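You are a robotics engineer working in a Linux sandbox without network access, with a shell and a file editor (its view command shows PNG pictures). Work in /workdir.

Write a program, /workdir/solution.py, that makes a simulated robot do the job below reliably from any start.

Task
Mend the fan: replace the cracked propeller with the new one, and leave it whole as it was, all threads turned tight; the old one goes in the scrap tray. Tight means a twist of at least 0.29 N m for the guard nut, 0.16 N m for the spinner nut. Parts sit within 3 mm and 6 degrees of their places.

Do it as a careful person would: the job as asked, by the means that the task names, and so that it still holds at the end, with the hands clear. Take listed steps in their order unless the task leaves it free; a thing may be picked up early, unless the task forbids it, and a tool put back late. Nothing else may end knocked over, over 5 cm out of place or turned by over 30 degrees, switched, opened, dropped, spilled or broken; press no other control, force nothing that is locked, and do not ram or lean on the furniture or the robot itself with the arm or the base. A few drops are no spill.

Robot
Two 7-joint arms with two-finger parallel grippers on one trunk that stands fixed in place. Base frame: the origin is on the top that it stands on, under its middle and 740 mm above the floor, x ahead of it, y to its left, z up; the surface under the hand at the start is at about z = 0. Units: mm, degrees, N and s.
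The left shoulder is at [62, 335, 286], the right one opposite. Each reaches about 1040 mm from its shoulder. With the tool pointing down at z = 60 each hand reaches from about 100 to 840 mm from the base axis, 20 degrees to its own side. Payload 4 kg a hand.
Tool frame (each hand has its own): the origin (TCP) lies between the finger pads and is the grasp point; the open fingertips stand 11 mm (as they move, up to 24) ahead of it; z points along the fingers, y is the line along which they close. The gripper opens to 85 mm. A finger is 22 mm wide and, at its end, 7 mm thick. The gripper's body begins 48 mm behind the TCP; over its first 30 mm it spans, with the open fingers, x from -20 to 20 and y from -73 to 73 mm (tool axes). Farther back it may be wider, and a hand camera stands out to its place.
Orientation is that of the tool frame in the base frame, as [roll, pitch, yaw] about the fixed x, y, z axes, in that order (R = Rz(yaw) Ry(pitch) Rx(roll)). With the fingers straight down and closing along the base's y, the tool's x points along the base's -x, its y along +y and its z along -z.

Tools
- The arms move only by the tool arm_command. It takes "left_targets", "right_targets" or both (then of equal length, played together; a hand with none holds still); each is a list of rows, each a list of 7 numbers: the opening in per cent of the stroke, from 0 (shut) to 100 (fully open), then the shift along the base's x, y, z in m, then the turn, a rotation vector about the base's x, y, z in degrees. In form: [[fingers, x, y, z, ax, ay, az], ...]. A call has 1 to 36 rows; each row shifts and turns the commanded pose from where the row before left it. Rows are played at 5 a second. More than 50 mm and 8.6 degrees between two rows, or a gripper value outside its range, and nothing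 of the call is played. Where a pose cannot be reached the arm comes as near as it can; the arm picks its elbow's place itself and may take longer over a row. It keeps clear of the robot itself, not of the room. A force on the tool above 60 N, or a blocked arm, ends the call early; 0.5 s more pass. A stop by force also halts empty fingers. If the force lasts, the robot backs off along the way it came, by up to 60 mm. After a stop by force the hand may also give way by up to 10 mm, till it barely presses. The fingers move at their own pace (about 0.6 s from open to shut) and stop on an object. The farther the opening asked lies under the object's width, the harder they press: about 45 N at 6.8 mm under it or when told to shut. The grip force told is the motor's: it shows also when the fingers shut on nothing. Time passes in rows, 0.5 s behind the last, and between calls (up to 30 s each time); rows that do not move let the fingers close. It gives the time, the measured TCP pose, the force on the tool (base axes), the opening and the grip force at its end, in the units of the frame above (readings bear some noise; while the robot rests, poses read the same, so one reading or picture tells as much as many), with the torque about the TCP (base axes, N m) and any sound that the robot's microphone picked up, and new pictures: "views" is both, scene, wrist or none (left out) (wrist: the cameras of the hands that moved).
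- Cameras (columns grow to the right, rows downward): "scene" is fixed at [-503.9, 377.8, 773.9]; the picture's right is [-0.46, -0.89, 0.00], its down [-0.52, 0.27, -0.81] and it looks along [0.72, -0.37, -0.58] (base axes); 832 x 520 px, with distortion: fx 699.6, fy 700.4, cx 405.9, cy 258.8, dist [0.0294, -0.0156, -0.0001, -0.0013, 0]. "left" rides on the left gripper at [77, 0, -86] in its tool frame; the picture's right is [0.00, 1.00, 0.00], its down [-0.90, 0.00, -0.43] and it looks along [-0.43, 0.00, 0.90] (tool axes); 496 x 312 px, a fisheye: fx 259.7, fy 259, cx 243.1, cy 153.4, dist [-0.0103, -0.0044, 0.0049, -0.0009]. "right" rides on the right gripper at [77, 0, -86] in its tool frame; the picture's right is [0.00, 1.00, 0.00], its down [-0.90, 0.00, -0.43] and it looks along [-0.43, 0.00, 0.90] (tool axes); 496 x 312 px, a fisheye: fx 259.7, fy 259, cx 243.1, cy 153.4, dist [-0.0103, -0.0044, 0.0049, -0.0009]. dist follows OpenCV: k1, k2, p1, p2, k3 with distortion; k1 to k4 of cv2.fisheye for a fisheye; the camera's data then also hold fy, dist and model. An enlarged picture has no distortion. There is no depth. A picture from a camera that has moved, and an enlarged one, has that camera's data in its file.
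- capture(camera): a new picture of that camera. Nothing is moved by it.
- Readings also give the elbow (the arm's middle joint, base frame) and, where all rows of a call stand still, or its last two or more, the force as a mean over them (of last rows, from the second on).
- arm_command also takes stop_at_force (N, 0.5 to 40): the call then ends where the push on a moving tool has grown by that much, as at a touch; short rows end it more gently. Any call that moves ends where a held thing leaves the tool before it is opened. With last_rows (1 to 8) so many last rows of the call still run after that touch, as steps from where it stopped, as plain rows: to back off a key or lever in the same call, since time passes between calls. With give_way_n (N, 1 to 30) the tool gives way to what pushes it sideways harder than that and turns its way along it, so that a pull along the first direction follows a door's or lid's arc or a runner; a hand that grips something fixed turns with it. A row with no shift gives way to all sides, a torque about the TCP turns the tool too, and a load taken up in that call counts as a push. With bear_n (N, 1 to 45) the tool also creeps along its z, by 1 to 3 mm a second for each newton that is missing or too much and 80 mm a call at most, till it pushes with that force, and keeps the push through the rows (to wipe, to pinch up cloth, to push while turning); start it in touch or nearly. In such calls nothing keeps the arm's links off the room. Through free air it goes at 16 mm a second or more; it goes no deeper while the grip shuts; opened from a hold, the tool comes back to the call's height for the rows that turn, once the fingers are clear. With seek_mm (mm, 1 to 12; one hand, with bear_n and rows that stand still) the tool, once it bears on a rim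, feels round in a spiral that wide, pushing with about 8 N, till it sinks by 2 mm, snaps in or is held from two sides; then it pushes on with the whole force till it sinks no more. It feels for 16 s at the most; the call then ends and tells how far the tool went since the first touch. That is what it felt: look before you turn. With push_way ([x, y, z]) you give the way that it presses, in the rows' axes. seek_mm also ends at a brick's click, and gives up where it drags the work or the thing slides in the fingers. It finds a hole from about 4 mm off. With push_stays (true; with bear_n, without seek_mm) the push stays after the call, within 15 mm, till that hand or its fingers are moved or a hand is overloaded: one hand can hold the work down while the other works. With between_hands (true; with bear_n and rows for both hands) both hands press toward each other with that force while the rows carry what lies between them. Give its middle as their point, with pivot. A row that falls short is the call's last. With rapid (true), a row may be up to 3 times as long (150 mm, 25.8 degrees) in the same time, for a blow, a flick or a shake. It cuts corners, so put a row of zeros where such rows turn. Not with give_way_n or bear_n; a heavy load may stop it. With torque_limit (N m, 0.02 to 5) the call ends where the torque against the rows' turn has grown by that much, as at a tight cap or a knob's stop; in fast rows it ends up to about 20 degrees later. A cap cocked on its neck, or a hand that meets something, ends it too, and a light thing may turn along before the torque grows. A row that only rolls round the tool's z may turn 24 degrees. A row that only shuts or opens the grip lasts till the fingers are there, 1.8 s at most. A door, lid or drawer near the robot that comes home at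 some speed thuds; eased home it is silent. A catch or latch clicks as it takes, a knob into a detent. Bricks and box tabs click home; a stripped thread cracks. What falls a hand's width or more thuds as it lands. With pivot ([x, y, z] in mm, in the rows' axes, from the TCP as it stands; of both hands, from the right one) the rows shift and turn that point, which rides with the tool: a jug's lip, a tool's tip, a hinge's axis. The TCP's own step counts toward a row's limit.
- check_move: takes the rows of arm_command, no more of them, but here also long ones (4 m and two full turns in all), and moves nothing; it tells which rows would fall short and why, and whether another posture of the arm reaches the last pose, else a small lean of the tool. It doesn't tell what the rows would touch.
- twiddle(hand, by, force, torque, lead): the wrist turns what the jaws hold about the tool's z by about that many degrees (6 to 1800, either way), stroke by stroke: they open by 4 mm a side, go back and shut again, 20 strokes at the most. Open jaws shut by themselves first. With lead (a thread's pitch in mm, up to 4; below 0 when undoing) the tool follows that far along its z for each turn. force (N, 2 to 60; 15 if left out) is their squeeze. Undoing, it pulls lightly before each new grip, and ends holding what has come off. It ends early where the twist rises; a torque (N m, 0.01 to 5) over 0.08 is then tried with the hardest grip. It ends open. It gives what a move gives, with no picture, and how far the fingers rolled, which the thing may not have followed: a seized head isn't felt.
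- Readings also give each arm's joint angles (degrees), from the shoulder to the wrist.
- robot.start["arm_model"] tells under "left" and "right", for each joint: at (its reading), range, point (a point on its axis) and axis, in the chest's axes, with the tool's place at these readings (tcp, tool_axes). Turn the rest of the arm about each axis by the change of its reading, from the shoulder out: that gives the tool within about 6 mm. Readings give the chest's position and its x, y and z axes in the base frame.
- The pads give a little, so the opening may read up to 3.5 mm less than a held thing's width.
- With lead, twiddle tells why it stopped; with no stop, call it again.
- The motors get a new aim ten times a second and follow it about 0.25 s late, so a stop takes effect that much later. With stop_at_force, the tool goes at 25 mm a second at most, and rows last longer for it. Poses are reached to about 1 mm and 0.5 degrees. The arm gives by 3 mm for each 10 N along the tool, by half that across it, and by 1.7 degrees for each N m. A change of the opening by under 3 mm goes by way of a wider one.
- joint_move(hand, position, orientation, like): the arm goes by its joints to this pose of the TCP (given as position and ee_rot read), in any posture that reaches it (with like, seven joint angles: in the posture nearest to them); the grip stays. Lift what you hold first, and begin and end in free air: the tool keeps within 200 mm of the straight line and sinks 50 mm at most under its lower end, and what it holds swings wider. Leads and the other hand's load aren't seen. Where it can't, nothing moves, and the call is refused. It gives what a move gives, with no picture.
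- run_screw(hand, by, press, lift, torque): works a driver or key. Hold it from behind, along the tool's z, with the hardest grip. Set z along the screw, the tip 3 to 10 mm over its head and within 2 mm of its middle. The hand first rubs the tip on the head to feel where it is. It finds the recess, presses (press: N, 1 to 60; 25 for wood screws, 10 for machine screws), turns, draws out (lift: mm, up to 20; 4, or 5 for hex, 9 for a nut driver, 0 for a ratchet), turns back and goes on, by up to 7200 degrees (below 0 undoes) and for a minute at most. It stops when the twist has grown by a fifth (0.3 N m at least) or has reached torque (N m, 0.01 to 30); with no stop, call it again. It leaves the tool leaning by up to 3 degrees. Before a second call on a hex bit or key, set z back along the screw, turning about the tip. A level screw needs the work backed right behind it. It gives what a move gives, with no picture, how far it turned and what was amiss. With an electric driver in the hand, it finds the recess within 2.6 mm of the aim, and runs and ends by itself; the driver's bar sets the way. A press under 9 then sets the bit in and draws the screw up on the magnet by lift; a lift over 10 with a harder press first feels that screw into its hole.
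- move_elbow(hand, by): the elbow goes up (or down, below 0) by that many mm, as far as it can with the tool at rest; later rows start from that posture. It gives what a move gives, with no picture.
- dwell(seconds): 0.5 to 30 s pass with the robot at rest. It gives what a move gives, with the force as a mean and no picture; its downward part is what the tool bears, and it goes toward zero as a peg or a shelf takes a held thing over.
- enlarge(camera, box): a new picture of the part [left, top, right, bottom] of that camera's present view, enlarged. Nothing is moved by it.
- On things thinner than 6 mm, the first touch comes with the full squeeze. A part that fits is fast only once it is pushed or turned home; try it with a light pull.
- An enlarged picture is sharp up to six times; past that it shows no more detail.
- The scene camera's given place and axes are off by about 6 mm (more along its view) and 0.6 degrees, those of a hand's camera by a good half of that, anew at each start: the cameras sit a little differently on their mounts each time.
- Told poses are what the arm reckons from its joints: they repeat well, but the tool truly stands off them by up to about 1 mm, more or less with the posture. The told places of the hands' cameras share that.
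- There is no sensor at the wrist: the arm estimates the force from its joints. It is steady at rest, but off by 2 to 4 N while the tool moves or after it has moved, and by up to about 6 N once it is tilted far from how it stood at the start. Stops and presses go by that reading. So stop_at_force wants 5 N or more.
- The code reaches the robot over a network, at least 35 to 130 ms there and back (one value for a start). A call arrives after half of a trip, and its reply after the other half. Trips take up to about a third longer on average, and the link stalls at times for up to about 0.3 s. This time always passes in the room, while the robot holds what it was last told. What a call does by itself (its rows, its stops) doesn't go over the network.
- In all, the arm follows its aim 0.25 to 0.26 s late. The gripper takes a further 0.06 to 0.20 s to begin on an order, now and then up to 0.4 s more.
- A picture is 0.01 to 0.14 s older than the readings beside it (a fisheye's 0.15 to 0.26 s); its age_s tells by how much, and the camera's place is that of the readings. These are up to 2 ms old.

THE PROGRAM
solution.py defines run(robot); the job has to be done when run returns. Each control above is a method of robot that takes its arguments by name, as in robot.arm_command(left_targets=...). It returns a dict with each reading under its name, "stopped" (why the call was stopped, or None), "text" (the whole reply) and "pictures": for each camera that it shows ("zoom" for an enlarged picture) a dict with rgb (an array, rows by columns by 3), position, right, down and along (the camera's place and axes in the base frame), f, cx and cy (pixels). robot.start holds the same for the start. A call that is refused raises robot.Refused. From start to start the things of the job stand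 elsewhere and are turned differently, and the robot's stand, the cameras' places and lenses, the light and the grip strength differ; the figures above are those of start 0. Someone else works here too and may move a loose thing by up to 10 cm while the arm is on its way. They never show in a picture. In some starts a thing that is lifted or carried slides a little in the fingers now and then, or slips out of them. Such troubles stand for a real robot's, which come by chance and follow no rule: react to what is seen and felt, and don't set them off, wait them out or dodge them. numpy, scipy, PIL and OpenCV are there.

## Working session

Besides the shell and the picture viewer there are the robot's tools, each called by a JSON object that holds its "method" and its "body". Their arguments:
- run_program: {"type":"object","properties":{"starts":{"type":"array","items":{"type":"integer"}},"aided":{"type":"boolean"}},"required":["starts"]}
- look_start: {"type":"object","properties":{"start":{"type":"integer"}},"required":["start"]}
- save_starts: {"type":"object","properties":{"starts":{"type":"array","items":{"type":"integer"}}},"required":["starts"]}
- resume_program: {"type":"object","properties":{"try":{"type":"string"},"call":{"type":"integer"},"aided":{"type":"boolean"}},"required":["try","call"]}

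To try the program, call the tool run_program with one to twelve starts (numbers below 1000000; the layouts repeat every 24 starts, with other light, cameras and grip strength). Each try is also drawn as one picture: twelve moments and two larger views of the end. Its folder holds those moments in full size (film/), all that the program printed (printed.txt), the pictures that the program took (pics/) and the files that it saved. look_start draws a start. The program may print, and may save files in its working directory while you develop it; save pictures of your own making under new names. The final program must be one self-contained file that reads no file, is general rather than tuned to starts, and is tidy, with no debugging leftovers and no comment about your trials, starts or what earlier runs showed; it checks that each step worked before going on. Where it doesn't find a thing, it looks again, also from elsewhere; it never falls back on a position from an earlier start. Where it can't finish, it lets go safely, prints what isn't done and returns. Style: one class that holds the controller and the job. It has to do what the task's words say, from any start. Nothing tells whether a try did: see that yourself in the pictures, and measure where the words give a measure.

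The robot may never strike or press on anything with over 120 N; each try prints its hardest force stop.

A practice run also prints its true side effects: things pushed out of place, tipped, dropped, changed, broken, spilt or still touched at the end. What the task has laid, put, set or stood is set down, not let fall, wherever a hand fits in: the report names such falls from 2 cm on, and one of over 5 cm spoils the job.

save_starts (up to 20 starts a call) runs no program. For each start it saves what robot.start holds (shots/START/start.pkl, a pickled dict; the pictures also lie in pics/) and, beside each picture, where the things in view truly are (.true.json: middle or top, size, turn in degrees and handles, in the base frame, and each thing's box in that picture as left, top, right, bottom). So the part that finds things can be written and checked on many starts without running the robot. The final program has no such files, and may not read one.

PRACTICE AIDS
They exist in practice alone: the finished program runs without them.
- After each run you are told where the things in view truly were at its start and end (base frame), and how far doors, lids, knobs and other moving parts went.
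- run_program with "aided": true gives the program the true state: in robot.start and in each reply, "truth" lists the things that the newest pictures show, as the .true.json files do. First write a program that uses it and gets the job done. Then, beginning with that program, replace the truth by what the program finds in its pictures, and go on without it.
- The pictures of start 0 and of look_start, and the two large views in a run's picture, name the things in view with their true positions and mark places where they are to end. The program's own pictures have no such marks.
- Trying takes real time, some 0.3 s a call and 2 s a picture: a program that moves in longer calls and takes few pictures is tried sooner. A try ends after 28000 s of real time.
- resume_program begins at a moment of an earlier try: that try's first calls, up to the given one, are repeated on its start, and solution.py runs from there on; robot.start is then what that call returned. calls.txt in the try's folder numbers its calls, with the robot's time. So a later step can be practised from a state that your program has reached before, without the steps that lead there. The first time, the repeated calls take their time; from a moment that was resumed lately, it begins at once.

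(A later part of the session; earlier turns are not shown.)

{"method": "run_program", "body": {"starts": [9,15,16,21,11,13,12,17], "aided": true}}

```text
start 9: the program ran to its end; ended at 1139 s after 571 calls; force stops 0; side effects: none; picture: runs/030_start9/film.png
truly, at the start (base frame, mm): lower wire guard middle [160.0, -50.0, 90.0], turned -90.0 degrees; new propeller middle [-16.0, -164.0, 13.0], turned 5.0 degrees; thrust washer middle [160.0, -50.0, 123.0], turned -90.0 degrees; domed wire guard middle [160.0, -50.0, 137.0], turned -90.0 degrees; guard nut middle [160.0, -50.0, 79.0], turned -90.0 degrees; spinner nut middle [160.0, -50.0, 135.0], turned -90.0 degrees; rim pin middle [232.0, -122.0, 111.0], turned -90.0 degrees; rim pin middle [232.0, 22.0, 111.0], turned -90.0 degrees; rim pin middle [88.0, 22.0, 111.0], turned -90.0 degrees; rim pin middle [88.0, -122.0, 111.0], turned -90.0 degrees; cracked propeller middle [157.0, -55.0, 107.0], turned -90.0 degrees; scrap top [309.0, -333.0, 4.0], turned -118.0 degrees; torch middle [530.0, -550.0, 22.0], turned -65.0 degrees; leaflet middle [475.0, 64.0, 133.0], turned -99.0 degrees; scrap tray middle [309.0, -333.0, 15.0], turned -118.0 degrees
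truly, at the end (base frame, mm): lower wire guard middle [160.0, -50.0, 90.0], turned -90.0 degrees; new propeller middle [-12.0, -166.0, 13.0], turned 6.0 degrees; domed wire guard middle [160.0, -50.0, 137.0], turned -90.0 degrees; guard nut middle [160.0, -50.0, 79.0], turned -90.0 degrees; spinner nut middle [160.0, -50.0, 135.0], turned -90.0 degrees; rim pin middle [270.0, 86.0, 14.0], turned 92.0 degrees; rim pin middle [232.0, 22.0, 111.0], turned -90.0 degrees; rim pin middle [216.0, 114.0, 14.0], turned 179.0 degrees; rim pin middle [164.0, -41.0, 183.0], turned -24.0 degrees; cracked propeller middle [157.0, -55.0, 107.0], turned -90.0 degrees; scrap top [309.0, -333.0, 4.0], turned -118.0 degrees; scrap tray middle [309.0, -333.0, 15.0], turned -118.0 degrees
take the pin 4 off: the pin 4 slipped from the fingers
recover the pin 4: the pin 4 slipped from the fingers
take the pin 3 off: the pin 3 slipped from the fingers
recover the pin 3: the fingers did not shut on the pin 3
recover the pin 3: the fingers did not shut on the pin 3
recover the pin 3: the pin 3 is not in sight
recover the pin 3: no hand can reach the pin 3
recover the pin 3: the pin 3 is not in sight
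put the pin 2 on: the pin 2 slipped from the fingers
The fan is mended.
calls 571 pics 141 t 1139.0 dev drops 3

start 15: the program ran to its end; ended at 286 s after 151 calls; force stops 0; side effects: none; picture: runs/030_start15/film.png
truly, at the start (base frame, mm): lower wire guard middle [160.0, -150.0, 90.0], turned -90.0 degrees; new propeller middle [78.0, -533.0, 13.0], turned -177.0 degrees; domed wire guard middle [160.0, -150.0, 137.0], turned -90.0 degrees; guard nut middle [160.0, -150.0, 79.0], turned -90.0 degrees; rim pin middle [232.0, -222.0, 111.0], turned -90.0 degrees; rim pin middle [232.0, -78.0, 111.0], turned -90.0 degrees; rim pin middle [88.0, -78.0, 111.0], turned -90.0 degrees; rim pin middle [88.0, -222.0, 111.0], turned -90.0 degrees; cracked propeller middle [157.0, -155.0, 107.0], turned -90.0 degrees; scrap top [284.0, -436.0, 4.0], turned -89.0 degrees; leaflet middle [435.0, -55.0, 133.0], turned -97.0 degrees
truly, at the end (base frame, mm): lower wire guard middle [160.0, -150.0, 90.0], turned -90.0 degrees; new propeller middle [78.0, -533.0, 13.0], turned -177.0 degrees; domed wire guard middle [160.0, -150.0, 137.0], turned -90.0 degrees; guard nut middle [160.0, -150.0, 79.0], turned -90.0 degrees; rim pin middle [310.0, -172.0, 8.0], turned -14.0 degrees; rim pin middle [232.0, -78.0, 111.0], turned -90.0 degrees; rim pin middle [88.0, -78.0, 111.0], turned -90.0 degrees; rim pin middle [88.0, -222.0, 111.0], turned -90.0 degrees; cracked propeller middle [157.0, -155.0, 107.0], turned -90.0 degrees; scrap top [284.0, -436.0, 4.0], turned -89.0 degrees; scrap tray middle [284.0, -436.0, 15.0], turned -89.0 degrees
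take the pin 4 off: the pin 4 slipped from the fingers
recover the pin 4: no hand can reach the pin 4
recover the pin 4: no hand can reach the pin 4
recover the pin 4: no hand can reach the pin 4
recover the pin 4: no hand can reach the pin 4
recover the pin 4: no hand can reach the pin 4
recover the pin 4: no hand can reach the pin 4
recover the pin 4: no hand can reach the pin 4
recover the pin 4: no hand can reach the pin 4
recover the pin 4: no hand can reach the pin 4
recover the pin 4: no hand can reach the pin 4
Not done: recover the pin 4 and what follows. Not on the fan: new propeller, pin 4.
calls 151 pics 46 t 285.7 dev drops 1

start 16: the program ran to its end; ended at 574 s after 327 calls; force stops 0; side effects: none; picture: runs/030_start16/film.png
truly, at the start (base frame, mm): lower wire guard middle [160.0, 150.0, 90.0], turned -90.0 degrees; new propeller middle [-9.0, -162.0, 13.0], turned -137.0 degrees; domed wire guard middle [160.0, 150.0, 137.0], turned -90.0 degrees; guard nut middle [160.0, 150.0, 79.0], turned -90.0 degrees; spinner nut middle [160.0, 150.0, 135.0], turned -90.0 degrees; rim pin middle [232.0, 78.0, 111.0], turned -90.0 degrees; rim pin middle [232.0, 222.0, 111.0], turned -90.0 degrees; rim pin middle [88.0, 222.0, 111.0], turned -90.0 degrees; rim pin middle [88.0, 78.0, 111.0], turned -90.0 degrees; cracked propeller middle [157.0, 145.0, 107.0], turned -90.0 degrees; scrap top [217.0, -98.0, 4.0], turned -95.0 degrees; leaflet middle [454.0, 375.0, 133.0], turned -103.0 degrees; scrap tray middle [217.0, -98.0, 15.0], turned -95.0 degrees
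truly, at the end (base frame, mm): lower wire guard middle [160.0, 150.0, 90.0], turned -90.0 degrees; new propeller middle [-9.0, -162.0, 13.0], turned -137.0 degrees; domed wire guard middle [160.0, 150.0, 137.0], turned -90.0 degrees; guard nut middle [160.0, 150.0, 79.0], turned -90.0 degrees; spinner nut middle [160.0, 150.0, 135.0], turned -90.0 degrees; rim pin middle [232.0, 78.0, 111.0], turned 28.0 degrees; rim pin middle [263.0, 217.0, 8.0], turned -22.0 degrees; rim pin middle [395.0, 6.0, 14.0], turned -30.0 degrees; rim pin middle [336.0, 61.0, 14.0], turned -155.0 degrees; cracked propeller middle [157.0, 145.0, 107.0], turned -90.0 degrees; scrap top [217.0, -98.0, 4.0], turned -95.0 degrees; leaflet middle [454.0, 379.0, 133.0], turned -103.0 degrees
take the pin 2 off: the pin 2 slipped from the fingers
take the pin 1 off: the pin 1 slipped from the fingers
put the pin 2 on: the pin 2 slipped from the fingers
recover the pin 2: no hand can reach the pin 2
recover the pin 2: no hand can reach the pin 2
recover the pin 2: no hand can reach the pin 2
recover the pin 2: no hand can reach the pin 2
recover the pin 2: no hand can reach the pin 2
recover the pin 2: no hand can reach the pin 2
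recover the pin 2: no hand can reach the pin 2
recover the pin 2: no hand can reach the pin 2
recover the pin 2: no hand can reach the pin 2
Not done: recover the pin 2 and what follows. Not on the fan: new propeller, pin 2, pin 3, pin 4.
calls 327 pics 62 t 573.8 dev drops 3

start 21: the program ran to its end; ended at 499 s after 287 calls; force stops 0; side effects: none; picture: runs/030_start21/film.png
truly, at the start (base frame, mm): lower wire guard middle [190.0, -100.0, 90.0], turned 90.0 degrees; new propeller middle [367.0, -159.0, 13.0], turned -75.0 degrees; domed wire guard middle [190.0, -100.0, 137.0], turned 90.0 degrees; guard nut middle [190.0, -100.0, 79.0], turned 90.0 degrees; spinner nut middle [190.0, -100.0, 135.0], turned 90.0 degrees; rim pin middle [118.0, -28.0, 111.0], turned 90.0 degrees; rim pin middle [118.0, -172.0, 111.0], turned 90.0 degrees; rim pin middle [262.0, -172.0, 111.0], turned 90.0 degrees; rim pin middle [262.0, -28.0, 111.0], turned 90.0 degrees; cracked propeller middle [193.0, -95.0, 107.0], turned 90.0 degrees; scrap top [197.0, 125.0, 4.0], turned 67.0 degrees; scrap tray middle [197.0, 125.0, 15.0], turned 67.0 degrees
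truly, at the end (base frame, mm): lower wire guard middle [190.0, -100.0, 90.0], turned 90.0 degrees; new propeller middle [367.0, -159.0, 13.0], turned -75.0 degrees; domed wire guard middle [190.0, -100.0, 137.0], turned 90.0 degrees; guard nut middle [190.0, -100.0, 79.0], turned 90.0 degrees; spinner nut middle [190.0, -100.0, 135.0], turned 90.0 degrees; rim pin middle [246.0, -277.0, 14.0], turned 62.0 degrees; rim pin middle [340.0, 26.0, 14.0], turned 104.0 degrees; rim pin middle [320.0, 274.0, 14.0], turned -151.0 degrees; rim pin middle [300.0, -257.0, 14.0], turned 13.0 degrees; cracked propeller middle [193.0, -95.0, 107.0], turned 90.0 degrees; scrap top [197.0, 125.0, 4.0], turned 67.0 degrees
take the pin 4 off: the pin 4 slipped from the fingers
recover the pin 4: the fingers did not shut on the pin 4
recover the pin 4: no hand can reach the pin 4
take the pin 2 off: the pin 2 slipped from the fingers
take the pin 1 off: the pin 1 slipped from the fingers
The fan is mended.
calls 287 pics 50 t 498.6 dev drops 3

start 11: the program ran to its end; ended at 569 s after 245 calls; force stops 0; side effects: none; picture: runs/030_start11/film.png
truly, at the start (base frame, mm): lower wire guard middle [160.0, 50.0, 90.0], turned -90.0 degrees; new propeller middle [107.0, -166.0, 13.0], turned -95.0 degrees; domed wire guard middle [160.0, 50.0, 137.0], turned -90.0 degrees; guard nut middle [160.0, 50.0, 79.0], turned -90.0 degrees; rim pin middle [232.0, -22.0, 111.0], turned -90.0 degrees; rim pin middle [232.0, 122.0, 111.0], turned -90.0 degrees; rim pin middle [88.0, 122.0, 111.0], turned -90.0 degrees; rim pin middle [88.0, -22.0, 111.0], turned -90.0 degrees; cracked propeller middle [157.0, 45.0, 107.0], turned -90.0 degrees; scrap top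 [336.0, -173.0, 4.0], turned -76.0 degrees; leaflet middle [431.0, 273.0, 133.0], turned -83.0 degrees; scrap tray middle [336.0, -173.0, 15.0], turned -76.0 degrees
truly, at the end (base frame, mm): lower wire guard middle [160.0, 50.0, 90.0], turned -90.0 degrees; new propeller middle [135.0, -143.0, 13.0], turned -101.0 degrees; thrust washer middle [305.0, -441.0, 3.0], turned -175.0 degrees; domed wire guard middle [186.0, 566.0, 33.0], turned 44.0 degrees; guard nut middle [160.0, 50.0, 79.0], turned -110.0 degrees; spinner nut middle [360.0, -395.0, 9.0], turned -35.0 degrees; rim pin middle [221.0, 226.0, 14.0], turned -151.0 degrees; rim pin middle [510.0, -61.0, 14.0], turned 136.0 degrees; rim pin middle [240.0, 267.0, 14.0], turned -136.0 degrees; rim pin middle [239.0, 186.0, 14.0], turned -64.0 degrees; cracked propeller middle [311.0, -162.0, 17.0], turned -103.0 degrees; scrap top [336.0, -172.0, 4.0], turned -76.0 degrees; leaflet middle [431.0, 273.0, 133.0], turned -83.0 degrees
take the old propeller off: the old propeller slipped from the fingers
scrap the old propeller: the old propeller slipped from the fingers
put the new propeller on: the new propeller slipped from the fingers
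The fan is mended.
calls 245 pics 39 t 569.1 dev drops 3

start 13: the program ran to its end; ended at 681 s after 288 calls; force stops 0; side effects: fa old was dropped, not set down; picture: runs/030_start13/film.png
truly, at the start (base frame, mm): lower wire guard middle [160.0, -150.0, 90.0], turned -90.0 degrees; new propeller middle [-12.0, -175.0, 13.0], turned -122.0 degrees; domed wire guard middle [160.0, -150.0, 137.0], turned -90.0 degrees; guard nut middle [160.0, -150.0, 79.0], turned -90.0 degrees; spinner nut middle [160.0, -150.0, 135.0], turned -90.0 degrees; rim pin middle [232.0, -222.0, 111.0], turned -90.0 degrees; rim pin middle [232.0, -78.0, 111.0], turned -90.0 degrees; rim pin middle [88.0, -78.0, 111.0], turned -90.0 degrees; rim pin middle [88.0, -222.0, 111.0], turned -90.0 degrees; cracked propeller middle [157.0, -155.0, 107.0], turned -90.0 degrees; scrap top [238.0, -338.0, 4.0], turned -82.0 degrees; leaflet middle [455.0, 185.0, 133.0], turned -101.0 degrees
truly, at the end (base frame, mm): lower wire guard middle [160.0, -150.0, 90.0], turned -90.0 degrees; new propeller middle [382.0, -511.0, 13.0], turned 66.0 degrees; thrust washer middle [470.0, -160.0, 3.0], turned -31.0 degrees; domed wire guard middle [209.0, 186.0, 33.0], turned -77.0 degrees; guard nut middle [160.0, -150.0, 79.0], turned -100.0 degrees; spinner nut middle [370.0, -198.0, 9.0], turned -126.0 degrees; rim pin middle [345.0, -150.0, 14.0], turned -44.0 degrees; rim pin middle [410.0, -165.0, 14.0], turned -9.0 degrees; rim pin middle [208.0, 55.0, 14.0], turned 134.0 degrees; rim pin middle [146.0, 35.0, 14.0], turned -89.0 degrees; cracked propeller middle [249.0, -338.0, 17.0], turned -163.0 degrees; scrap top [239.0, -339.0, 4.0], turned -82.0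 degrees; leaflet middle [455.0, 185.0, 133.0], turned -101.0 degrees; scrap tray middle [239.0, -339.0, 15.0], turned -82.0 degrees
take the pin 2 off: the pin 2 slipped from the fingers
take the old propeller off: the old propeller slipped from the fingers
take the new propeller off: the new propeller slipped from the fingers
put the new propeller on: the new propeller slipped from the fingers
The fan is mended.
calls 288 pics 44 t 680.9 dev drops 3

start 12: the program ran to its end; ended at 896 s after 401 calls; force stops 0; side effects: none; picture: runs/030_start12/film.png
truly, at the start (base frame, mm): lower wire guard middle [160.0, -150.0, 90.0], turned -90.0 degrees; new propeller middle [81.0, -533.0, 13.0], turned 81.0 degrees; domed wire guard middle [160.0, -150.0, 137.0], turned -90.0 degrees; guard nut middle [160.0, -150.0, 79.0], turned -90.0 degrees; spinner nut middle [160.0, -150.0, 135.0], turned -90.0 degrees; rim pin middle [232.0, -222.0, 111.0], turned -90.0 degrees; rim pin middle [232.0, -78.0, 111.0], turned -90.0 degrees; rim pin middle [88.0, -78.0, 111.0], turned -90.0 degrees; rim pin middle [88.0, -222.0, 111.0], turned -90.0 degrees; cracked propeller middle [157.0, -155.0, 107.0], turned -90.0 degrees; scrap top [315.0, -412.0, 4.0], turned -114.0 degrees; leaflet middle [469.0, 47.0, 133.0], turned -80.0 degrees; scrap tray middle [315.0, -412.0, 15.0], turned -114.0 degrees
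truly, at the end (base frame, mm): lower wire guard middle [160.0, -150.0, 90.0], turned -90.0 degrees; new propeller middle [81.0, -533.0, 13.0], turned 81.0 degrees; thrust washer middle [135.0, 154.0, 3.0], turned 29.0 degrees; domed wire guard middle [322.0, 395.0, 33.0], turned 2.0 degrees; guard nut middle [160.0, -150.0, 79.0], turned -90.0 degrees; spinner nut middle [276.0, 29.0, 9.0], turned -76.0 degrees; rim pin middle [326.0, -217.0, 14.0], turned -79.0 degrees; rim pin middle [242.0, 84.0, 14.0], turned -9.0 degrees; rim pin middle [220.0, 20.0, 14.0], turned 13.0 degrees; rim pin middle [156.0, 36.0, 14.0], turned -87.0 degrees; cracked propeller middle [309.0, -412.0, 17.0], turned -170.0 degrees; scrap top [315.0, -412.0, 4.0], turned -114.0 degrees; scrap tray middle [315.0, -412.0, 15.0], turned -114.0 degrees
take the washer off: the washer slipped from the fingers
put the washer on: the washer slipped from the fingers
put the washer on: the washer slipped from the fingers
recover the washer: the washer is not in sight
recover the washer: the fingers did not shut on the washer
recover the washer: the fingers did not shut on the washer
recover the washer: the washer slipped from the fingers
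The fan is mended.
calls 401 pics 69 t 895.7 dev drops 3

start 17: the program ran to its end; ended at 614 s after 272 calls; force stops 0; side effects: none; picture: runs/030_start17/film.png
truly, at the start (base frame, mm): lower wire guard middle [160.0, 150.0, 90.0], turned -90.0 degrees; new propeller middle [78.0, -164.0, 13.0], turned -44.0 degrees; domed wire guard middle [160.0, 150.0, 137.0], turned -90.0 degrees; guard nut middle [160.0, 150.0, 79.0], turned -90.0 degrees; spinner nut middle [160.0, 150.0, 135.0], turned -90.0 degrees; rim pin middle [232.0, 78.0, 111.0], turned -90.0 degrees; rim pin middle [232.0, 222.0, 111.0], turned -90.0 degrees; rim pin middle [88.0, 222.0, 111.0], turned -90.0 degrees; rim pin middle [88.0, 78.0, 111.0], turned -90.0 degrees; cracked propeller middle [157.0, 145.0, 107.0], turned -90.0 degrees; scrap top [349.0, -67.0, 4.0], turned -90.0 degrees; leaflet middle [478.0, 413.0, 133.0], turned -92.0 degrees; scrap tray middle [349.0, -67.0, 15.0], turned -90.0 degrees
truly, at the end (base frame, mm): lower wire guard middle [160.0, 150.0, 90.0], turned -90.0 degrees; new propeller middle [78.0, -164.0, 13.0], turned -44.0 degrees; thrust washer middle [319.0, 179.0, 3.0], turned -177.0 degrees; domed wire guard middle [210.0, 550.0, 33.0], turned 26.0 degrees; guard nut middle [160.0, 150.0, 79.0], turned -90.0 degrees; spinner nut middle [502.0, 76.0, 9.0], turned -41.0 degrees; rim pin middle [153.0, -29.0, 14.0], turned 89.0 degrees; rim pin middle [266.0, 277.0, 14.0], turned -78.0 degrees; rim pin middle [391.0, 131.0, 6.0], turned -81.0 degrees; rim pin middle [165.0, -73.0, 14.0], turned -82.0 degrees; cracked propeller middle [157.0, 145.0, 107.0], turned -90.0 degrees; scrap top [349.0, -67.0, 4.0],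 turned -90.0 degrees; leaflet middle [478.0, 413.0, 133.0], turned -92.0 degrees
put the washer on: the washer slipped from the fingers
put the washer on: the washer slipped from the fingers
take the washer off: the washer slipped from the fingers
The fan is mended.
calls 272 pics 46 t 614.0 dev drops 3
```

```bash
cd /workdir; ./sm.sh 030_start15 28 80 | cut -c1-170; ./sm.sh 030_start16 28 250 | cut -c1-170; ./sm.sh 030_start21 28 300 | cut -c1-170
```

```text
== find the tray and the new propeller call 28
== take the pin 4 off call 28
##### dev drop of pin 4 row 4
!!!!! the pin 4 slipped from the fingers
== recover the pin 4 call 42
   located pin 4 ('left', ([ 310.16, -165.58,   15.46])) | true ['[310, -172, 8] -14 t90']
!!!!! no hand can reach the pin 4
== recover the pin 4 call 63
   located pin 4 ('right', ([ 310.29, -165.33,   10.19])) | true ['[310, -172, 8] -14 t90']
!!!!! no hand can reach the pin 4
== recover the pin 4 call 73
   located pin 4 ('right', ([ 310.54, -165.48,    8.01])) | true ['[310, -172, 8] -14 t90']
== find the tray and the new propeller call 29
== take the pin 4 off call 29
   put pin 4 [334.22  60.8 ] bias [-1.29 -0.38 -0.  ] astray set()
== take the pin 3 off call 47
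   put pin 3 [395.14   5.28] bias [ 0.95 -0.7  -0.2 ] astray set()
== take the pin 2 off call 64
##### dev drop of pin 2 row 3
!!!!! the pin 2 slipped from the fingers
== recover the pin 2 call 76
   located pin 2 ('left', ([358.2 , 181.45,  12.3 ])) | true ['[363, 187, 9] -53 t70', '[395, 6, 14] -30 t0', '[336, 61, 14] -155 t0']
    95 l fetch>grip  p [354.7, 171.3, 26.4] r [-179.9, 41.6, -101.2] w 16.0 q [55, 51, 0, 108, 35, 58, 18]  
   put pin 2 [115.9 605.7] bias None astray {'pin 2'}
== recover the pin 2 call 106
   located pin 2 ('left', ([123.41, 619.01,   4.89])) | true ['[117, 618, 8] 105 t90', '[395, 6, 14] -30 t0', '[336, 61, 14] -155 t0']
    120 l take_by_shank>grip  p [99.7, 614.4, 24.6] r [179.7, -0.2, 14.3] w 5.6 q [59, -43, 132, 137, 72, 32, -2]  
    128 r stand_up>grip  p [380.5, -30.0, 378.5] r [-134.8, 0.0, -0.1] w 15.5 q [28, 4, 16, 106, -50, 67, 7]  
   put pin 2 [420.02 -59.  ] bias [ 1.19 -0.74 -0.  ] astray set()
== take the pin 1 off call 140
##### dev drop of pin 1 row 7
!!!!! the pin 1 slipped from the fingers
== recover the pin 1 call 152
   located pin 1 ('left', ([432.55, 154.96,   9.39])) | true ['[439, 156, 8] 93 t90', '[420, -59, 14] 71 t0', '[395, 6, 14] -30 t0', '[336, 61, 14] -155 t0']
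    171 l fetch>grip  p [435.4, 143.2, 29.2] r [-179.6, 34.5, -86.7] w 16.4 q [32, 56, -20, 89, 40, 73, 15]  
   put pin 1 [244.9  665.23] bias None astray {'pin 1'}
== recover the pin 1 call 181
   located pin 1 ('left', ([246.03, 667.54,   8.11])) | true ['[243, 663, 8] -10 t90', '[420, -59, 14] 71 t0', '[395, 6, 14] -30 t0', '[336, 61, 14] -155 t0']
    196 l take_by_shank>grip  p [241.0, 644.5, 24.3] r [180.0, 0.0, 79.6] w 5.2 q [-60, 36, 0, 122, -1, 22, -19]  
    204 r stand_up>grip  p [381.3, -29.8, 378.7] r [-135.1, -0.3, 0.2] w 16.0 q [38, 5, 27, 106, -50, 68, 7]  
   put pin 1 [465.35  -0.01] bias [ 1.49 -0.54 -0.  ] astray set()
== put the pin 1 on call 215
== put the pin 2 on call 230
##### dev drop of pin 2 row 11
!!!!! the pin 2 slipped from the fingers
== recover the pin 2 call 243
   located pin 2 ('right', ([265.84, 222.9 ,   8.7 ])) | true ['[263, 217, 8] -22 t90', '[395, 6, 14] -30 t0', '[336, 61, 14] -155 t0']
!!!!! no hand can reach the pin 2
== recover the pin 2 call 250
== find the tray and the new propeller call 29
== take the pin 4 off call 29
##### dev drop of pin 4 row 1
!!!!! the pin 4 slipped from the fingers
== recover the pin 4 call 42
   located pin 4 ('left', ([ 176.9 , -227.01,    4.98])) | true ['[183, -225, 6] 111 t70']
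    59 r fetch>grip  p [181.3, -237.3, 24.8] r [179.9, -45.0, 127.7] w 0.0 q [-38, 55, -27, 139, -9, 26, 152]  
    60 r fetch>grip  p [181.2, -237.2, 24.8] r [179.9, -45.0, 127.7] w 34.8 q [-38, 55, -27, 139, -9, 26, 152]  
!!!!! the fingers did not shut on the pin 4
== recover the pin 4 call 61
   located pin 4 ('left', ([ 147.92, -119.89,   25.56])) | true ['[182, -203, 6] -125 t70']
!!!!! no hand can reach the pin 4
== recover the pin 4 call 71
   located pin 4 ('left', ([ 175.81, -199.27,    4.84])) | true ['[182, -203, 6] -125 t70']
    103 r fetch>grip  p [179.9, -206.8, 25.1] r [-179.9, -45.0, 123.3] w 17.6 q [-37, 58, -31, 143, -15, 18, 150]  
   put pin 4 [ 224.84 -540.73] bias None astray {'pin 4'}
== recover the pin 4 call 112
   located pin 4 ('right', ([ 226.65, -538.94,    8.8 ])) | true ['[229, -532, 8] -6 t90']
    128 r take_by_shank>grip  p [230.8, -514.5, 24.1] r [-179.9, -0.1, -96.3] w 5.6 q [-39, 31, 11, 143, -44, 8, -4]  
    136 l stand_up>grip  p [379.4, 29.2, 378.4] r [135.0, -0.4, -0.1] w 16.0 q [18, 4, 4, 106, -49, 66, 6]  
   put pin 4 [340.11  25.77] bias [ 0.68 -1.07 -0.  ] astray set()
== take the pin 3 off call 148
   put pin 3 [ 245.25 -276.14] bias [ 0.05 -0.66 -0.  ] astray set()
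== take the pin 2 off call 165
##### dev drop of pin 2 row 6
!!!!! the pin 2 slipped from the fingers
== recover the pin 2 call 177
   located pin 2 ('right', ([ 327.22, -319.85,    9.22])) | true ['[246, -277, 14] 62 t0', '[340, 26, 14] 104 t0', '[330, -324, 8] -163 t90']
    193 r take_by_shank>grip  p [333.2, -338.4, 24.4] r [180.0, -0.1, -72.5] w 5.2 q [-1, 32, 1, 139, -2, 9, -69]  
    201 l stand_up>grip  p [379.2, 29.3, 378.4] r [134.8, -0.1, -0.1] w 15.6 q [13, 5, -1, 105, -49, 66, 5]  
   put pin 2 [ 299.79 -256.69] bias [ 0.29 -1.01 -0.  ] astray set()
== take the pin 1 off call 212
##### dev drop of pin 1 row 10
!!!!! the pin 1 slipped from the fingers
== recover the pin 1 call 224
   located pin 1 ('right', ([ 353.1 , -298.35,   11.78])) | true ['[246, -277, 14] 62 t0', '[340, 26, 14] 104 t0', '[356, -302, 8] 26 t90', '[300, -257, 14] 13 t0']
    242 r fetch>grip  p [352.5, -297.7, 24.0] r [179.8, 0.0, 115.9] w 15.2 q [8, 32, 2, 135, -6, 12, 116]  
   put pin 1 [ 120.27 -614.65] bias None astray {'pin 1'}
== recover the pin 1 call 251
   located pin 1 ('right', ([ 119.64, -615.47,    7.91])) | true ['[246, -277, 14] 62 t0', '[340, 26, 14] 104 t0', '[119, -610, 8] -168 t90', '[300, -257, 14] 13 t0']
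    266 r take_by_shank>grip  p [115.4, -593.1, 24.0] r [-179.9, 0.0, -77.5] w 5.2 q [-58, 34, 28, 140, -59, 18, 61]  
    274 l stand_up>grip  p [379.5, 29.4, 378.7] r [135.1, -0.1, 0.3] w 15.6 q [18, 4, 4, 106, -49, 66, 5]  
   put pin 1 [321.34 274.63] bias [-0.26 -1.68 -0.  ] astray set()
== clear the hands call 285
== clear the hands call 287
```

```bash
cd /workdir && ./sm.sh 030_start9 28 600 | cut -c1-170;  ./sm.sh 030_start13 60 300 | cut -c1-170
```

```text
== find the tray and the new propeller call 29
== take the pin 4 off call 29
##### dev drop of pin 4 row 12
!!!!! the pin 4 slipped from the fingers
== recover the pin 4 call 42
   located pin 4 ('right', ([279.38, 160.1 ,   7.79])) | true ['[279, 161, 14] -56 t180']
    60 l fetch>grip  p [278.4, 165.1, 22.0] r [-179.9, -60.0, -98.2] w 15.2 q [-53, 76, -40, 134, -25, 17, 151]  
    62 l fly>fly>straighten>move  p [292.5, 264.9, 192.7] r [179.6, -3.9, -97.8] w 0.0 q [-31, 2, -42, 129, -3, 50, 89] STOP stopped in row 9 (left hand): the held thing 
!!!!! the pin 4 slipped from the fingers
== recover the pin 4 call 63
   located pin 4 ('left', ([284.57, 271.26,   5.31])) | true ['[285, 269, 14] -56 t180']
    77 l fetch>grip  p [280.6, 261.5, 24.0] r [-179.6, -50.1, 60.0] w 16.1 q [93, 58, 32, 135, 26, 27, -153]  
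   put pin 4 [339.85 455.16] bias None astray {'pin 4'}
== recover the pin 4 call 86
   located pin 4 ('left', ([344.54, 459.21,   6.22])) | true ['[344, 453, 8] 175 t90']
    103 l take_by_shank>grip  p [343.1, 436.8, 24.2] r [179.8, -0.1, 84.8] w 5.5 q [-17, 33, 5, 134, -11, 14, -53]  
    112 r stand_up>grip  p [379.5, -29.9, 378.1] r [-134.9, 0.1, 0.0] w 15.6 q [6, 5, -9, 105, -48, 66, 5]  
   put pin 4 [270.    85.24] bias [0.76 0.27 0.  ] astray set()
== take the pin 3 off call 123
##### dev drop of pin 3 row 8
!!!!! the pin 3 slipped from the fingers
== recover the pin 3 call 138
   located pin 3 ('right', ([219.01, -81.11, -11.88])) | true ['[270, 86, 14] 92 t0', '[164, -41, 183] -24 t0']
    155 r fetch>grip  p [227.0, -96.6, 33.1] r [179.4, -45.1, 117.9] w 0.0 q [-23, 60, -43, 139, -41, 9, 152]  
    156 r fetch>grip  p [227.0, -96.6, 33.0] r [179.4, -45.1, 117.9] w 34.7 q [-23, 60, -43, 139, -41, 9, 152]  
!!!!! the fingers did not shut on the pin 3
== recover the pin 3 call 157
   located pin 3 ('left', ([ -27.25, -148.58,   -3.12])) | true ['[270, 86, 14] 92 t0', '[164, -41, 183] -24 t0']
    212 l fetch>grip  p [-27.4, -148.6, 49.8] r [-180.0, -0.1, -100.1] w 0.0 q [95, 43, -8, 97, 9, 41, -8]  
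    213 l fetch>grip  p [-27.4, -148.6, 49.8] r [-180.0, 0.0, -100.1] w 34.7 q [95, 43, -8, 97, 9, 41, -8]  
!!!!! the fingers did not shut on the pin 3
== recover the pin 3 call 214
   located pin 3 None | true ['[270, 86, 14] 92 t0', '[164, -41, 183] -24 t0']
!!!!! the pin 3 is not in sight
== recover the pin 3 call 291
   located pin 3 ('right', ([380.52, -15.97,  26.79])) | true ['[270, 86, 14] 92 t0', '[164, -41, 183] -24 t0']
!!!!! no hand can reach the pin 3
== recover the pin 3 call 339
   located pin 3 None | true ['[270, 86, 14] 92 t0', '[164, -41, 183] -24 t0']
!!!!! the pin 3 is not in sight
== recover the pin 3 call 420
   located pin 3 ('left', ([399.18, -21.55,  17.21])) | true ['[270, 86, 14] 92 t0', '[164, -41, 183] -24 t0']
== take the pin 2 off call 443
   put pin 2 [214.49 114.81] bias [-2.52  0.23  0.  ] astray set()
== take the pin 1 off call 462
   put pin 1 [250.34 119.82] bias [-0.92  0.78  0.  ] astray set()
== put the pin 1 on call 480
== put the pin 2 on call 496
##### dev drop of pin 2 row 8
!!!!! the pin 2 slipped from the fingers
== recover the pin 2 call 508
   located pin 2 ('right', ([88.71, 76.18,  7.46])) | true ['[270, 86, 14] 92 t0', '[84, 79, 6] -75 t69', '[164, -41, 183] -24 t0']
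    525 r fetch>grip  p [94.5, 86.3, 27.4] r [180.0, 35.0, 64.9] w 16.8 q [74, 60, -10, 75, -1, 80, -16]  
   put pin 2 [ 320.31 -575.08] bias None astray {'pin 2'}
== recover the pin 2 call 534
   located pin 2 ('right', ([ 318.41, -580.81,    5.  ])) | true ['[270, 86, 14] 92 t0', '[316, -579, 8] 70 t90', '[164, -41, 183] -24 t0']
    549 r take_by_shank>grip  p [297.9, -573.3, 23.9] r [179.9, -0.1, -19.7] w 5.3 q [-30, 36, 21, 127, -34, 22, 60]  
    557 l stand_up>grip  p [380.8, 29.6, 378.9] r [135.0, -0.2, 0.1] w 16.1 q [10, 5, -5, 105, -48, 66, 5]  
   put pin 2 [216.3  114.58] bias [ 0.11 -0.34 -0.  ] astray set()
== clear the hands call 568
== clear the hands call 571
   put pin 3 [144.93  34.63] bias [ 0.14  0.02 -0.03] astray set()
== take the pin 2 off call 64
!!!!! the pin 2 slipped from the fingers
== recover the pin 2 call 77
   located pin 2 ('right', ([208.44,  51.73,  19.51])) | true ['[345, -150, 14] -44 t0', '[208, 55, 14] 134 t0', '[146, 35, 14] -89 t0']
== take the pin 1 off call 85
   put pin 1 [ 410.47 -166.15] bias [ 1.08 -1.63 -0.  ] astray set()
== take the dome off call 104
   put dome [209.66 186.13] bias [-0.37 -0.49 -0.  ] astray set()
== take the spinner nut off call 122
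   put spinner nut [ 370.55 -197.51] bias [ 0.02 -1.74 -0.  ] astray set()
== take the washer off call 146
   put washer [ 470.1  -160.18] bias [ 1.57 -1.56 -0.  ] astray set()
== take the old propeller off call 163
##### dev drop of old propeller row 4
!!!!! the old propeller slipped from the fingers
== recover the old propeller call 179
   located old propeller ('right', ([ 253.9 , -336.66,   23.77])) | true ['[249, -338, 17] -163 t180']
== scrap the old propeller call 186
== tighten the guard nut call 191
== put the new propeller on call 201
== take the new propeller off call 219
##### dev drop of new propeller row 2
!!!!! the new propeller slipped from the fingers
== recover the new propeller call 232
   located new propeller ('right', ([ 237.46, -140.91,  114.04])) | true ['[234, -146, 114] -25 t16']
    248 r fetch>grip  p [227.0, -143.6, 137.6] r [-179.6, -0.3, 5.0] w 30.1 q [21, 11, -31, 135, 9, 36, -54]  
   put new propeller [ 355.75 -680.08] bias None astray {'new propeller'}
== recover the new propeller call 258
   located new propeller ('right', ([ 356.64, -683.76,   11.67])) | true ['[359, -687, 13] -58 t0']
== put the new propeller on call 265
##### dev drop of new propeller row 7
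!!!!! the new propeller slipped from the fingers
== recover the new propeller call 280
   located new propeller ('right', ([ 383.47, -515.97,   25.45])) | true ['[382, -511, 13] 66 t180']
== clear the hands call 286
== clear the hands call 286
```

```bash
cd /workdir && ls && wc -l p1_vision.py p2_job.py p3_dev.py && cat build.sh && cat p3_dev.py
```

```text
__pycache__
build.sh
ctx.sh
dev2.py
devlib.py
e1.py
e2.py
e3.py
e4.py
e5.py
e6.py
e7.py
e8.py
e9.py
ed.py
lg.sh
m.png
m2.png
mk.sh
mk2.sh
mont.py
p1_vision.py
p2_job.py
p2_v1.py
p2_v2.py
p2_v3a.py
p2_v3b.py
p2_v4a.py
p3_dev.py
pics
pics.py
pv.py
runs
shots
slides.py
sm.sh
solution.py
start0
t1.py
t10.py
t11.py
t12.py
t13.py
t14.py
t15.py
t16.py
t17.py
t18.py
t19.py
t2.py
t3.py
t4.py
t5.py
t6.py
t7.py
t8.py
t9.py
v
x1.py
  369 p1_vision.py
 1069 p2_job.py
  116 p3_dev.py
 1554 total
#!/bin/bash
# build.sh final | dev [state.pkl [count]]   env: DROP="{'pin':.5,'most':3}" SEED=1
cd /workdir
if [ "$1" = final ]; then cat p1_vision.py p2_job.py > solution.py
else (cat p1_vision.py p2_job.py p3_dev.py; echo "RESUME, COUNT, DROP, SEED = '$2', ${3:-999}, ${DROP:-dict()}, ${SEED:-0}") > solution.py; fi
python3 -m py_compile solution.py && wc -l solution.py


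# ---- development only ----
import pickle, traceback, sys, os, random
np.set_printoptions(precision=2, suppress=True, linewidth=200)
TRUE = {'pin': 'rim pin', 'dome': 'domed', 'washer': 'thrust', 'spinner nut': 'spinner', 'old propeller': 'cracked', 'new propeller': 'new pro'}
def things(r):
    T = r.get('truth'); T = T['things'] if isinstance(T, dict) else T
    return [t for t in T or [] if 'centre' in t]
def tline(T):
    return ' | '.join(f"{t['name'][:7]} {[int(v) for v in t['centre']]} {t['yaw']:.0f} t{t['tilt']}" for t in T)
class Dev(FanMender):
    def __init__(s, robot):
        s.f = open('log.txt', 'w'); s.n = 0; s.np = 0; s.t = 0; s.drops = 0; s.done = 0; s.title = ''; s.dropped = set()
        s.rng = random.Random(str(robot.start['left_position']) + str(SEED))
        s.start_no = int(abs(robot.start['left_position'][0] * 10))
        if RESUME: s.robot = robot; s.readings = dict(robot.start)
        else: super().__init__(robot)
    def log(s, *a):
        print(*a, file=s.f, flush=True)
    def call(s, control, **k):
        s.n += 1
        full = [f.name for f in traceback.extract_stack()]
        st = [n for n in full if n not in ('call', 'follow', 'run', 'attempt', '<module>')][-4:]
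        h = k.get('hand') or k.get('camera') or ('left' if 'left_targets' in k else 'right')
        drop = False
        if control == 'arm_command' and s.load[h] and full[-3] == 'fly' and 'recover' not in full and s.title not in s.dropped and len(k[h + '_targets']) > 2:
            s.dropped.add(s.title)
            if s.rng.random() < (DROP['p'] * (kind(s.load[h].name) == kind(DROP['cycle'][s.start_no % len(DROP['cycle'])])) if 'cycle' in DROP else DROP.get(kind(s.load[h].name), 0)) and s.drops < DROP.get('most', 9):
                rows = k[h + '_targets']; i = s.rng.randrange(len(rows) - 1)
                rows = (rows + [[0] * 7] * 9)[:i + 9]
                rows = [[min(100, (s.width(h) + 14) / .85) if i <= j < i + 4 else 0, *(row[1:] if j < i + 6 else [0] * 6)] for j, row in enumerate(rows)][:36]
                k[h + '_targets'] = rows; drop = True; s.drops += 1
                s.log('##### dev drop of', s.load[h].name, 'row', i)
        try:
            r = super().call(control, **k)
        except Exception as e:
            s.log(s.n, control, 'REFUSED', e, st); raise
        if drop:
            r = super().call('arm_command', **{h + '_targets': [[0] * 7] * 4}); r['stopped'] = 'dev drop'; s.n += 1
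        s.t = r.get('time_s', s.t)
        extra = [l for l in r['text'].split('\n') if not l.startswith(('stop', 'left_', 'right_', 'chest', 'time_s', 'left joints', 'right joints'))]
        opt = {a: b for a, b in k.items() if not a.endswith('targets') and a not in ('hand', 'camera', 'position', 'orientation', 'like')}
        if control in ('capture', 'enlarge'):
            s.np += 1
            s.log(s.n, control, h, '>'.join(st), 'pic', s.np)
            T = [t for t in things(r) if t['name'][:4] not in ('lowe', 'leaf', 'guar')]
            if T: s.log('      * ' + tline(T))
        else:
            L = s.readings
            s.log(s.n, f"t={s.t}", control[:7], h[0], '>'.join(st), opt or '', 'p', L[h + '_position'], 'r', L[h + '_ee_rot'], 'F', L[h + '_wrist_force'], 'w', L[h + '_gripper_width'], 'q', [round(q) for q in L[h + '_joint angles']], ('STOP ' + str(r['stopped'])[:150]) if r.get('stopped') else '', extra or '')
            if s.load[h] and s.load[h].name != 'guard nut':
                name = s.load[h].name; p, R = s.pose(h)
                T = [t for t in things(r) if t['name'].startswith(TRUE.get(name) or TRUE[kind(name)])]
                if T:
                    t = min(T, key=lambda t: norm(t['centre'] - p))
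                    s.log('      + held', R.inv().apply(t['centre'] - p).round(1), 'tilt', t['tilt'], 'at', t['centre'])
        return r
    def look(s, camera, point=None, half=None):
        pic = super().look(camera, point, half)
        meta = {k: v for k, v in pic.items() if k != 'rgb'}
        meta.update(point=point, half=half, pose=s.pose(camera) if camera != 'scene' else None)
        pickle.dump(meta, open(f'look{s.np:03d}.pkl', 'wb'))
        cv2.imwrite(f'look{s.np:03d}.png', pic['rgb'][..., ::-1])
        return pic
    def next_step(s):
        if s.done >= COUNT: return None
        step = super().next_step()
        cycle = DROP.get('cycle')
        if cycle and step:
            name = cycle[s.start_no % len(cycle)]
            after = {'dome': 'spinner nut', 'spinner nut': 'washer', 'washer': 'old propeller', 'pin': 'dome'}.get(name)
            if s.drops >= DROP.get('most', 9) and not s.astray and not any(s.load.values()): return None
            if name == 'pin' and s.built[-1] in ('dome', *PINS[:3]) and not s.astray and not any(s.load.values()) and step[0].startswith('take'):
                if s.built[-1] == 'dome': s.up = True
                if getattr(s, 'up', False):
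                    pin = PINS[len(s.built) - 4]; s.dropped = set(); return f'put the {pin} on', partial(s.put_on, pin)
            elif name == 'pin' and s.built[-1] == 'pin 4': s.up = False
            elif step[0] == f'take the {after} off' and not s.astray:
                s.dropped = set(); return f'put the {name} on', partial(s.put_on, name)
            elif name == 'propeller' and step[0] == 'put the washer on':
                s.dropped = set(); return 'take the new propeller off', partial(s.take_off, 'new propeller')
        return step
    def attempt(s, title, step):
        s.log('=====', title, 'wall', round(os.times().elapsed) % 100000, 't', s.t, 'call', s.n)
        s.title = title; s.done += 1
        st = {k: v for k, v in s.__dict__.items() if k not in ('robot', 'f', 'views', 'done', 'rng')}
        st['views'] = []
        pickle.dump(st, open(f'state{s.n:04d}.pkl', 'wb'))
        def logged():
            try: step()
            except (RuntimeError, s.robot.Refused) as e:
                s.log('!!!!!', e); raise
        return super().attempt(title, logged)
    def gauge(s, hand):
        super().gauge(hand); s.log('   fit', s.fault[hand], s.axis[hand], s.lugs[hand])
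    def put_down(s, hand, *a, **k):
        n = s.load[hand].name
        super().put_down(hand, *a, **k); s.log('   put', n, s.where[n], 'bias', s.bias.get((hand, n)), 'astray', s.astray)
    def close_on(s, hand, name, foot, width, tilt=0):
        super().close_on(hand, name, foot, width, tilt); s.log('   load', name, s.load[hand].foot, 'foot', foot)
    def locate(s, name):
        r = super().locate(name); s.log('   located', name, r); return r
    def choose(s, name, places, *a):
        hand, tilt = super().choose(name, places, *a)
        s.log('   chose', hand, tilt, [round(s.stance(hand, foot + part(name).bite * UP, tilt=tilt)[0]) for foot in places]); return hand, tilt
def run(robot):
    d = Dev(robot)
    if RESUME:
        st = pickle.load(open(RESUME, 'rb')); now = d.readings
        d.__dict__.update(st); d.readings = now
    try:
        d.run()
    except Exception:
        d.log(traceback.format_exc()); print(traceback.format_exc()[-600:])
    print('calls', d.n, 'pics', d.np, 't', d.t, 'dev drops', d.drops)
```

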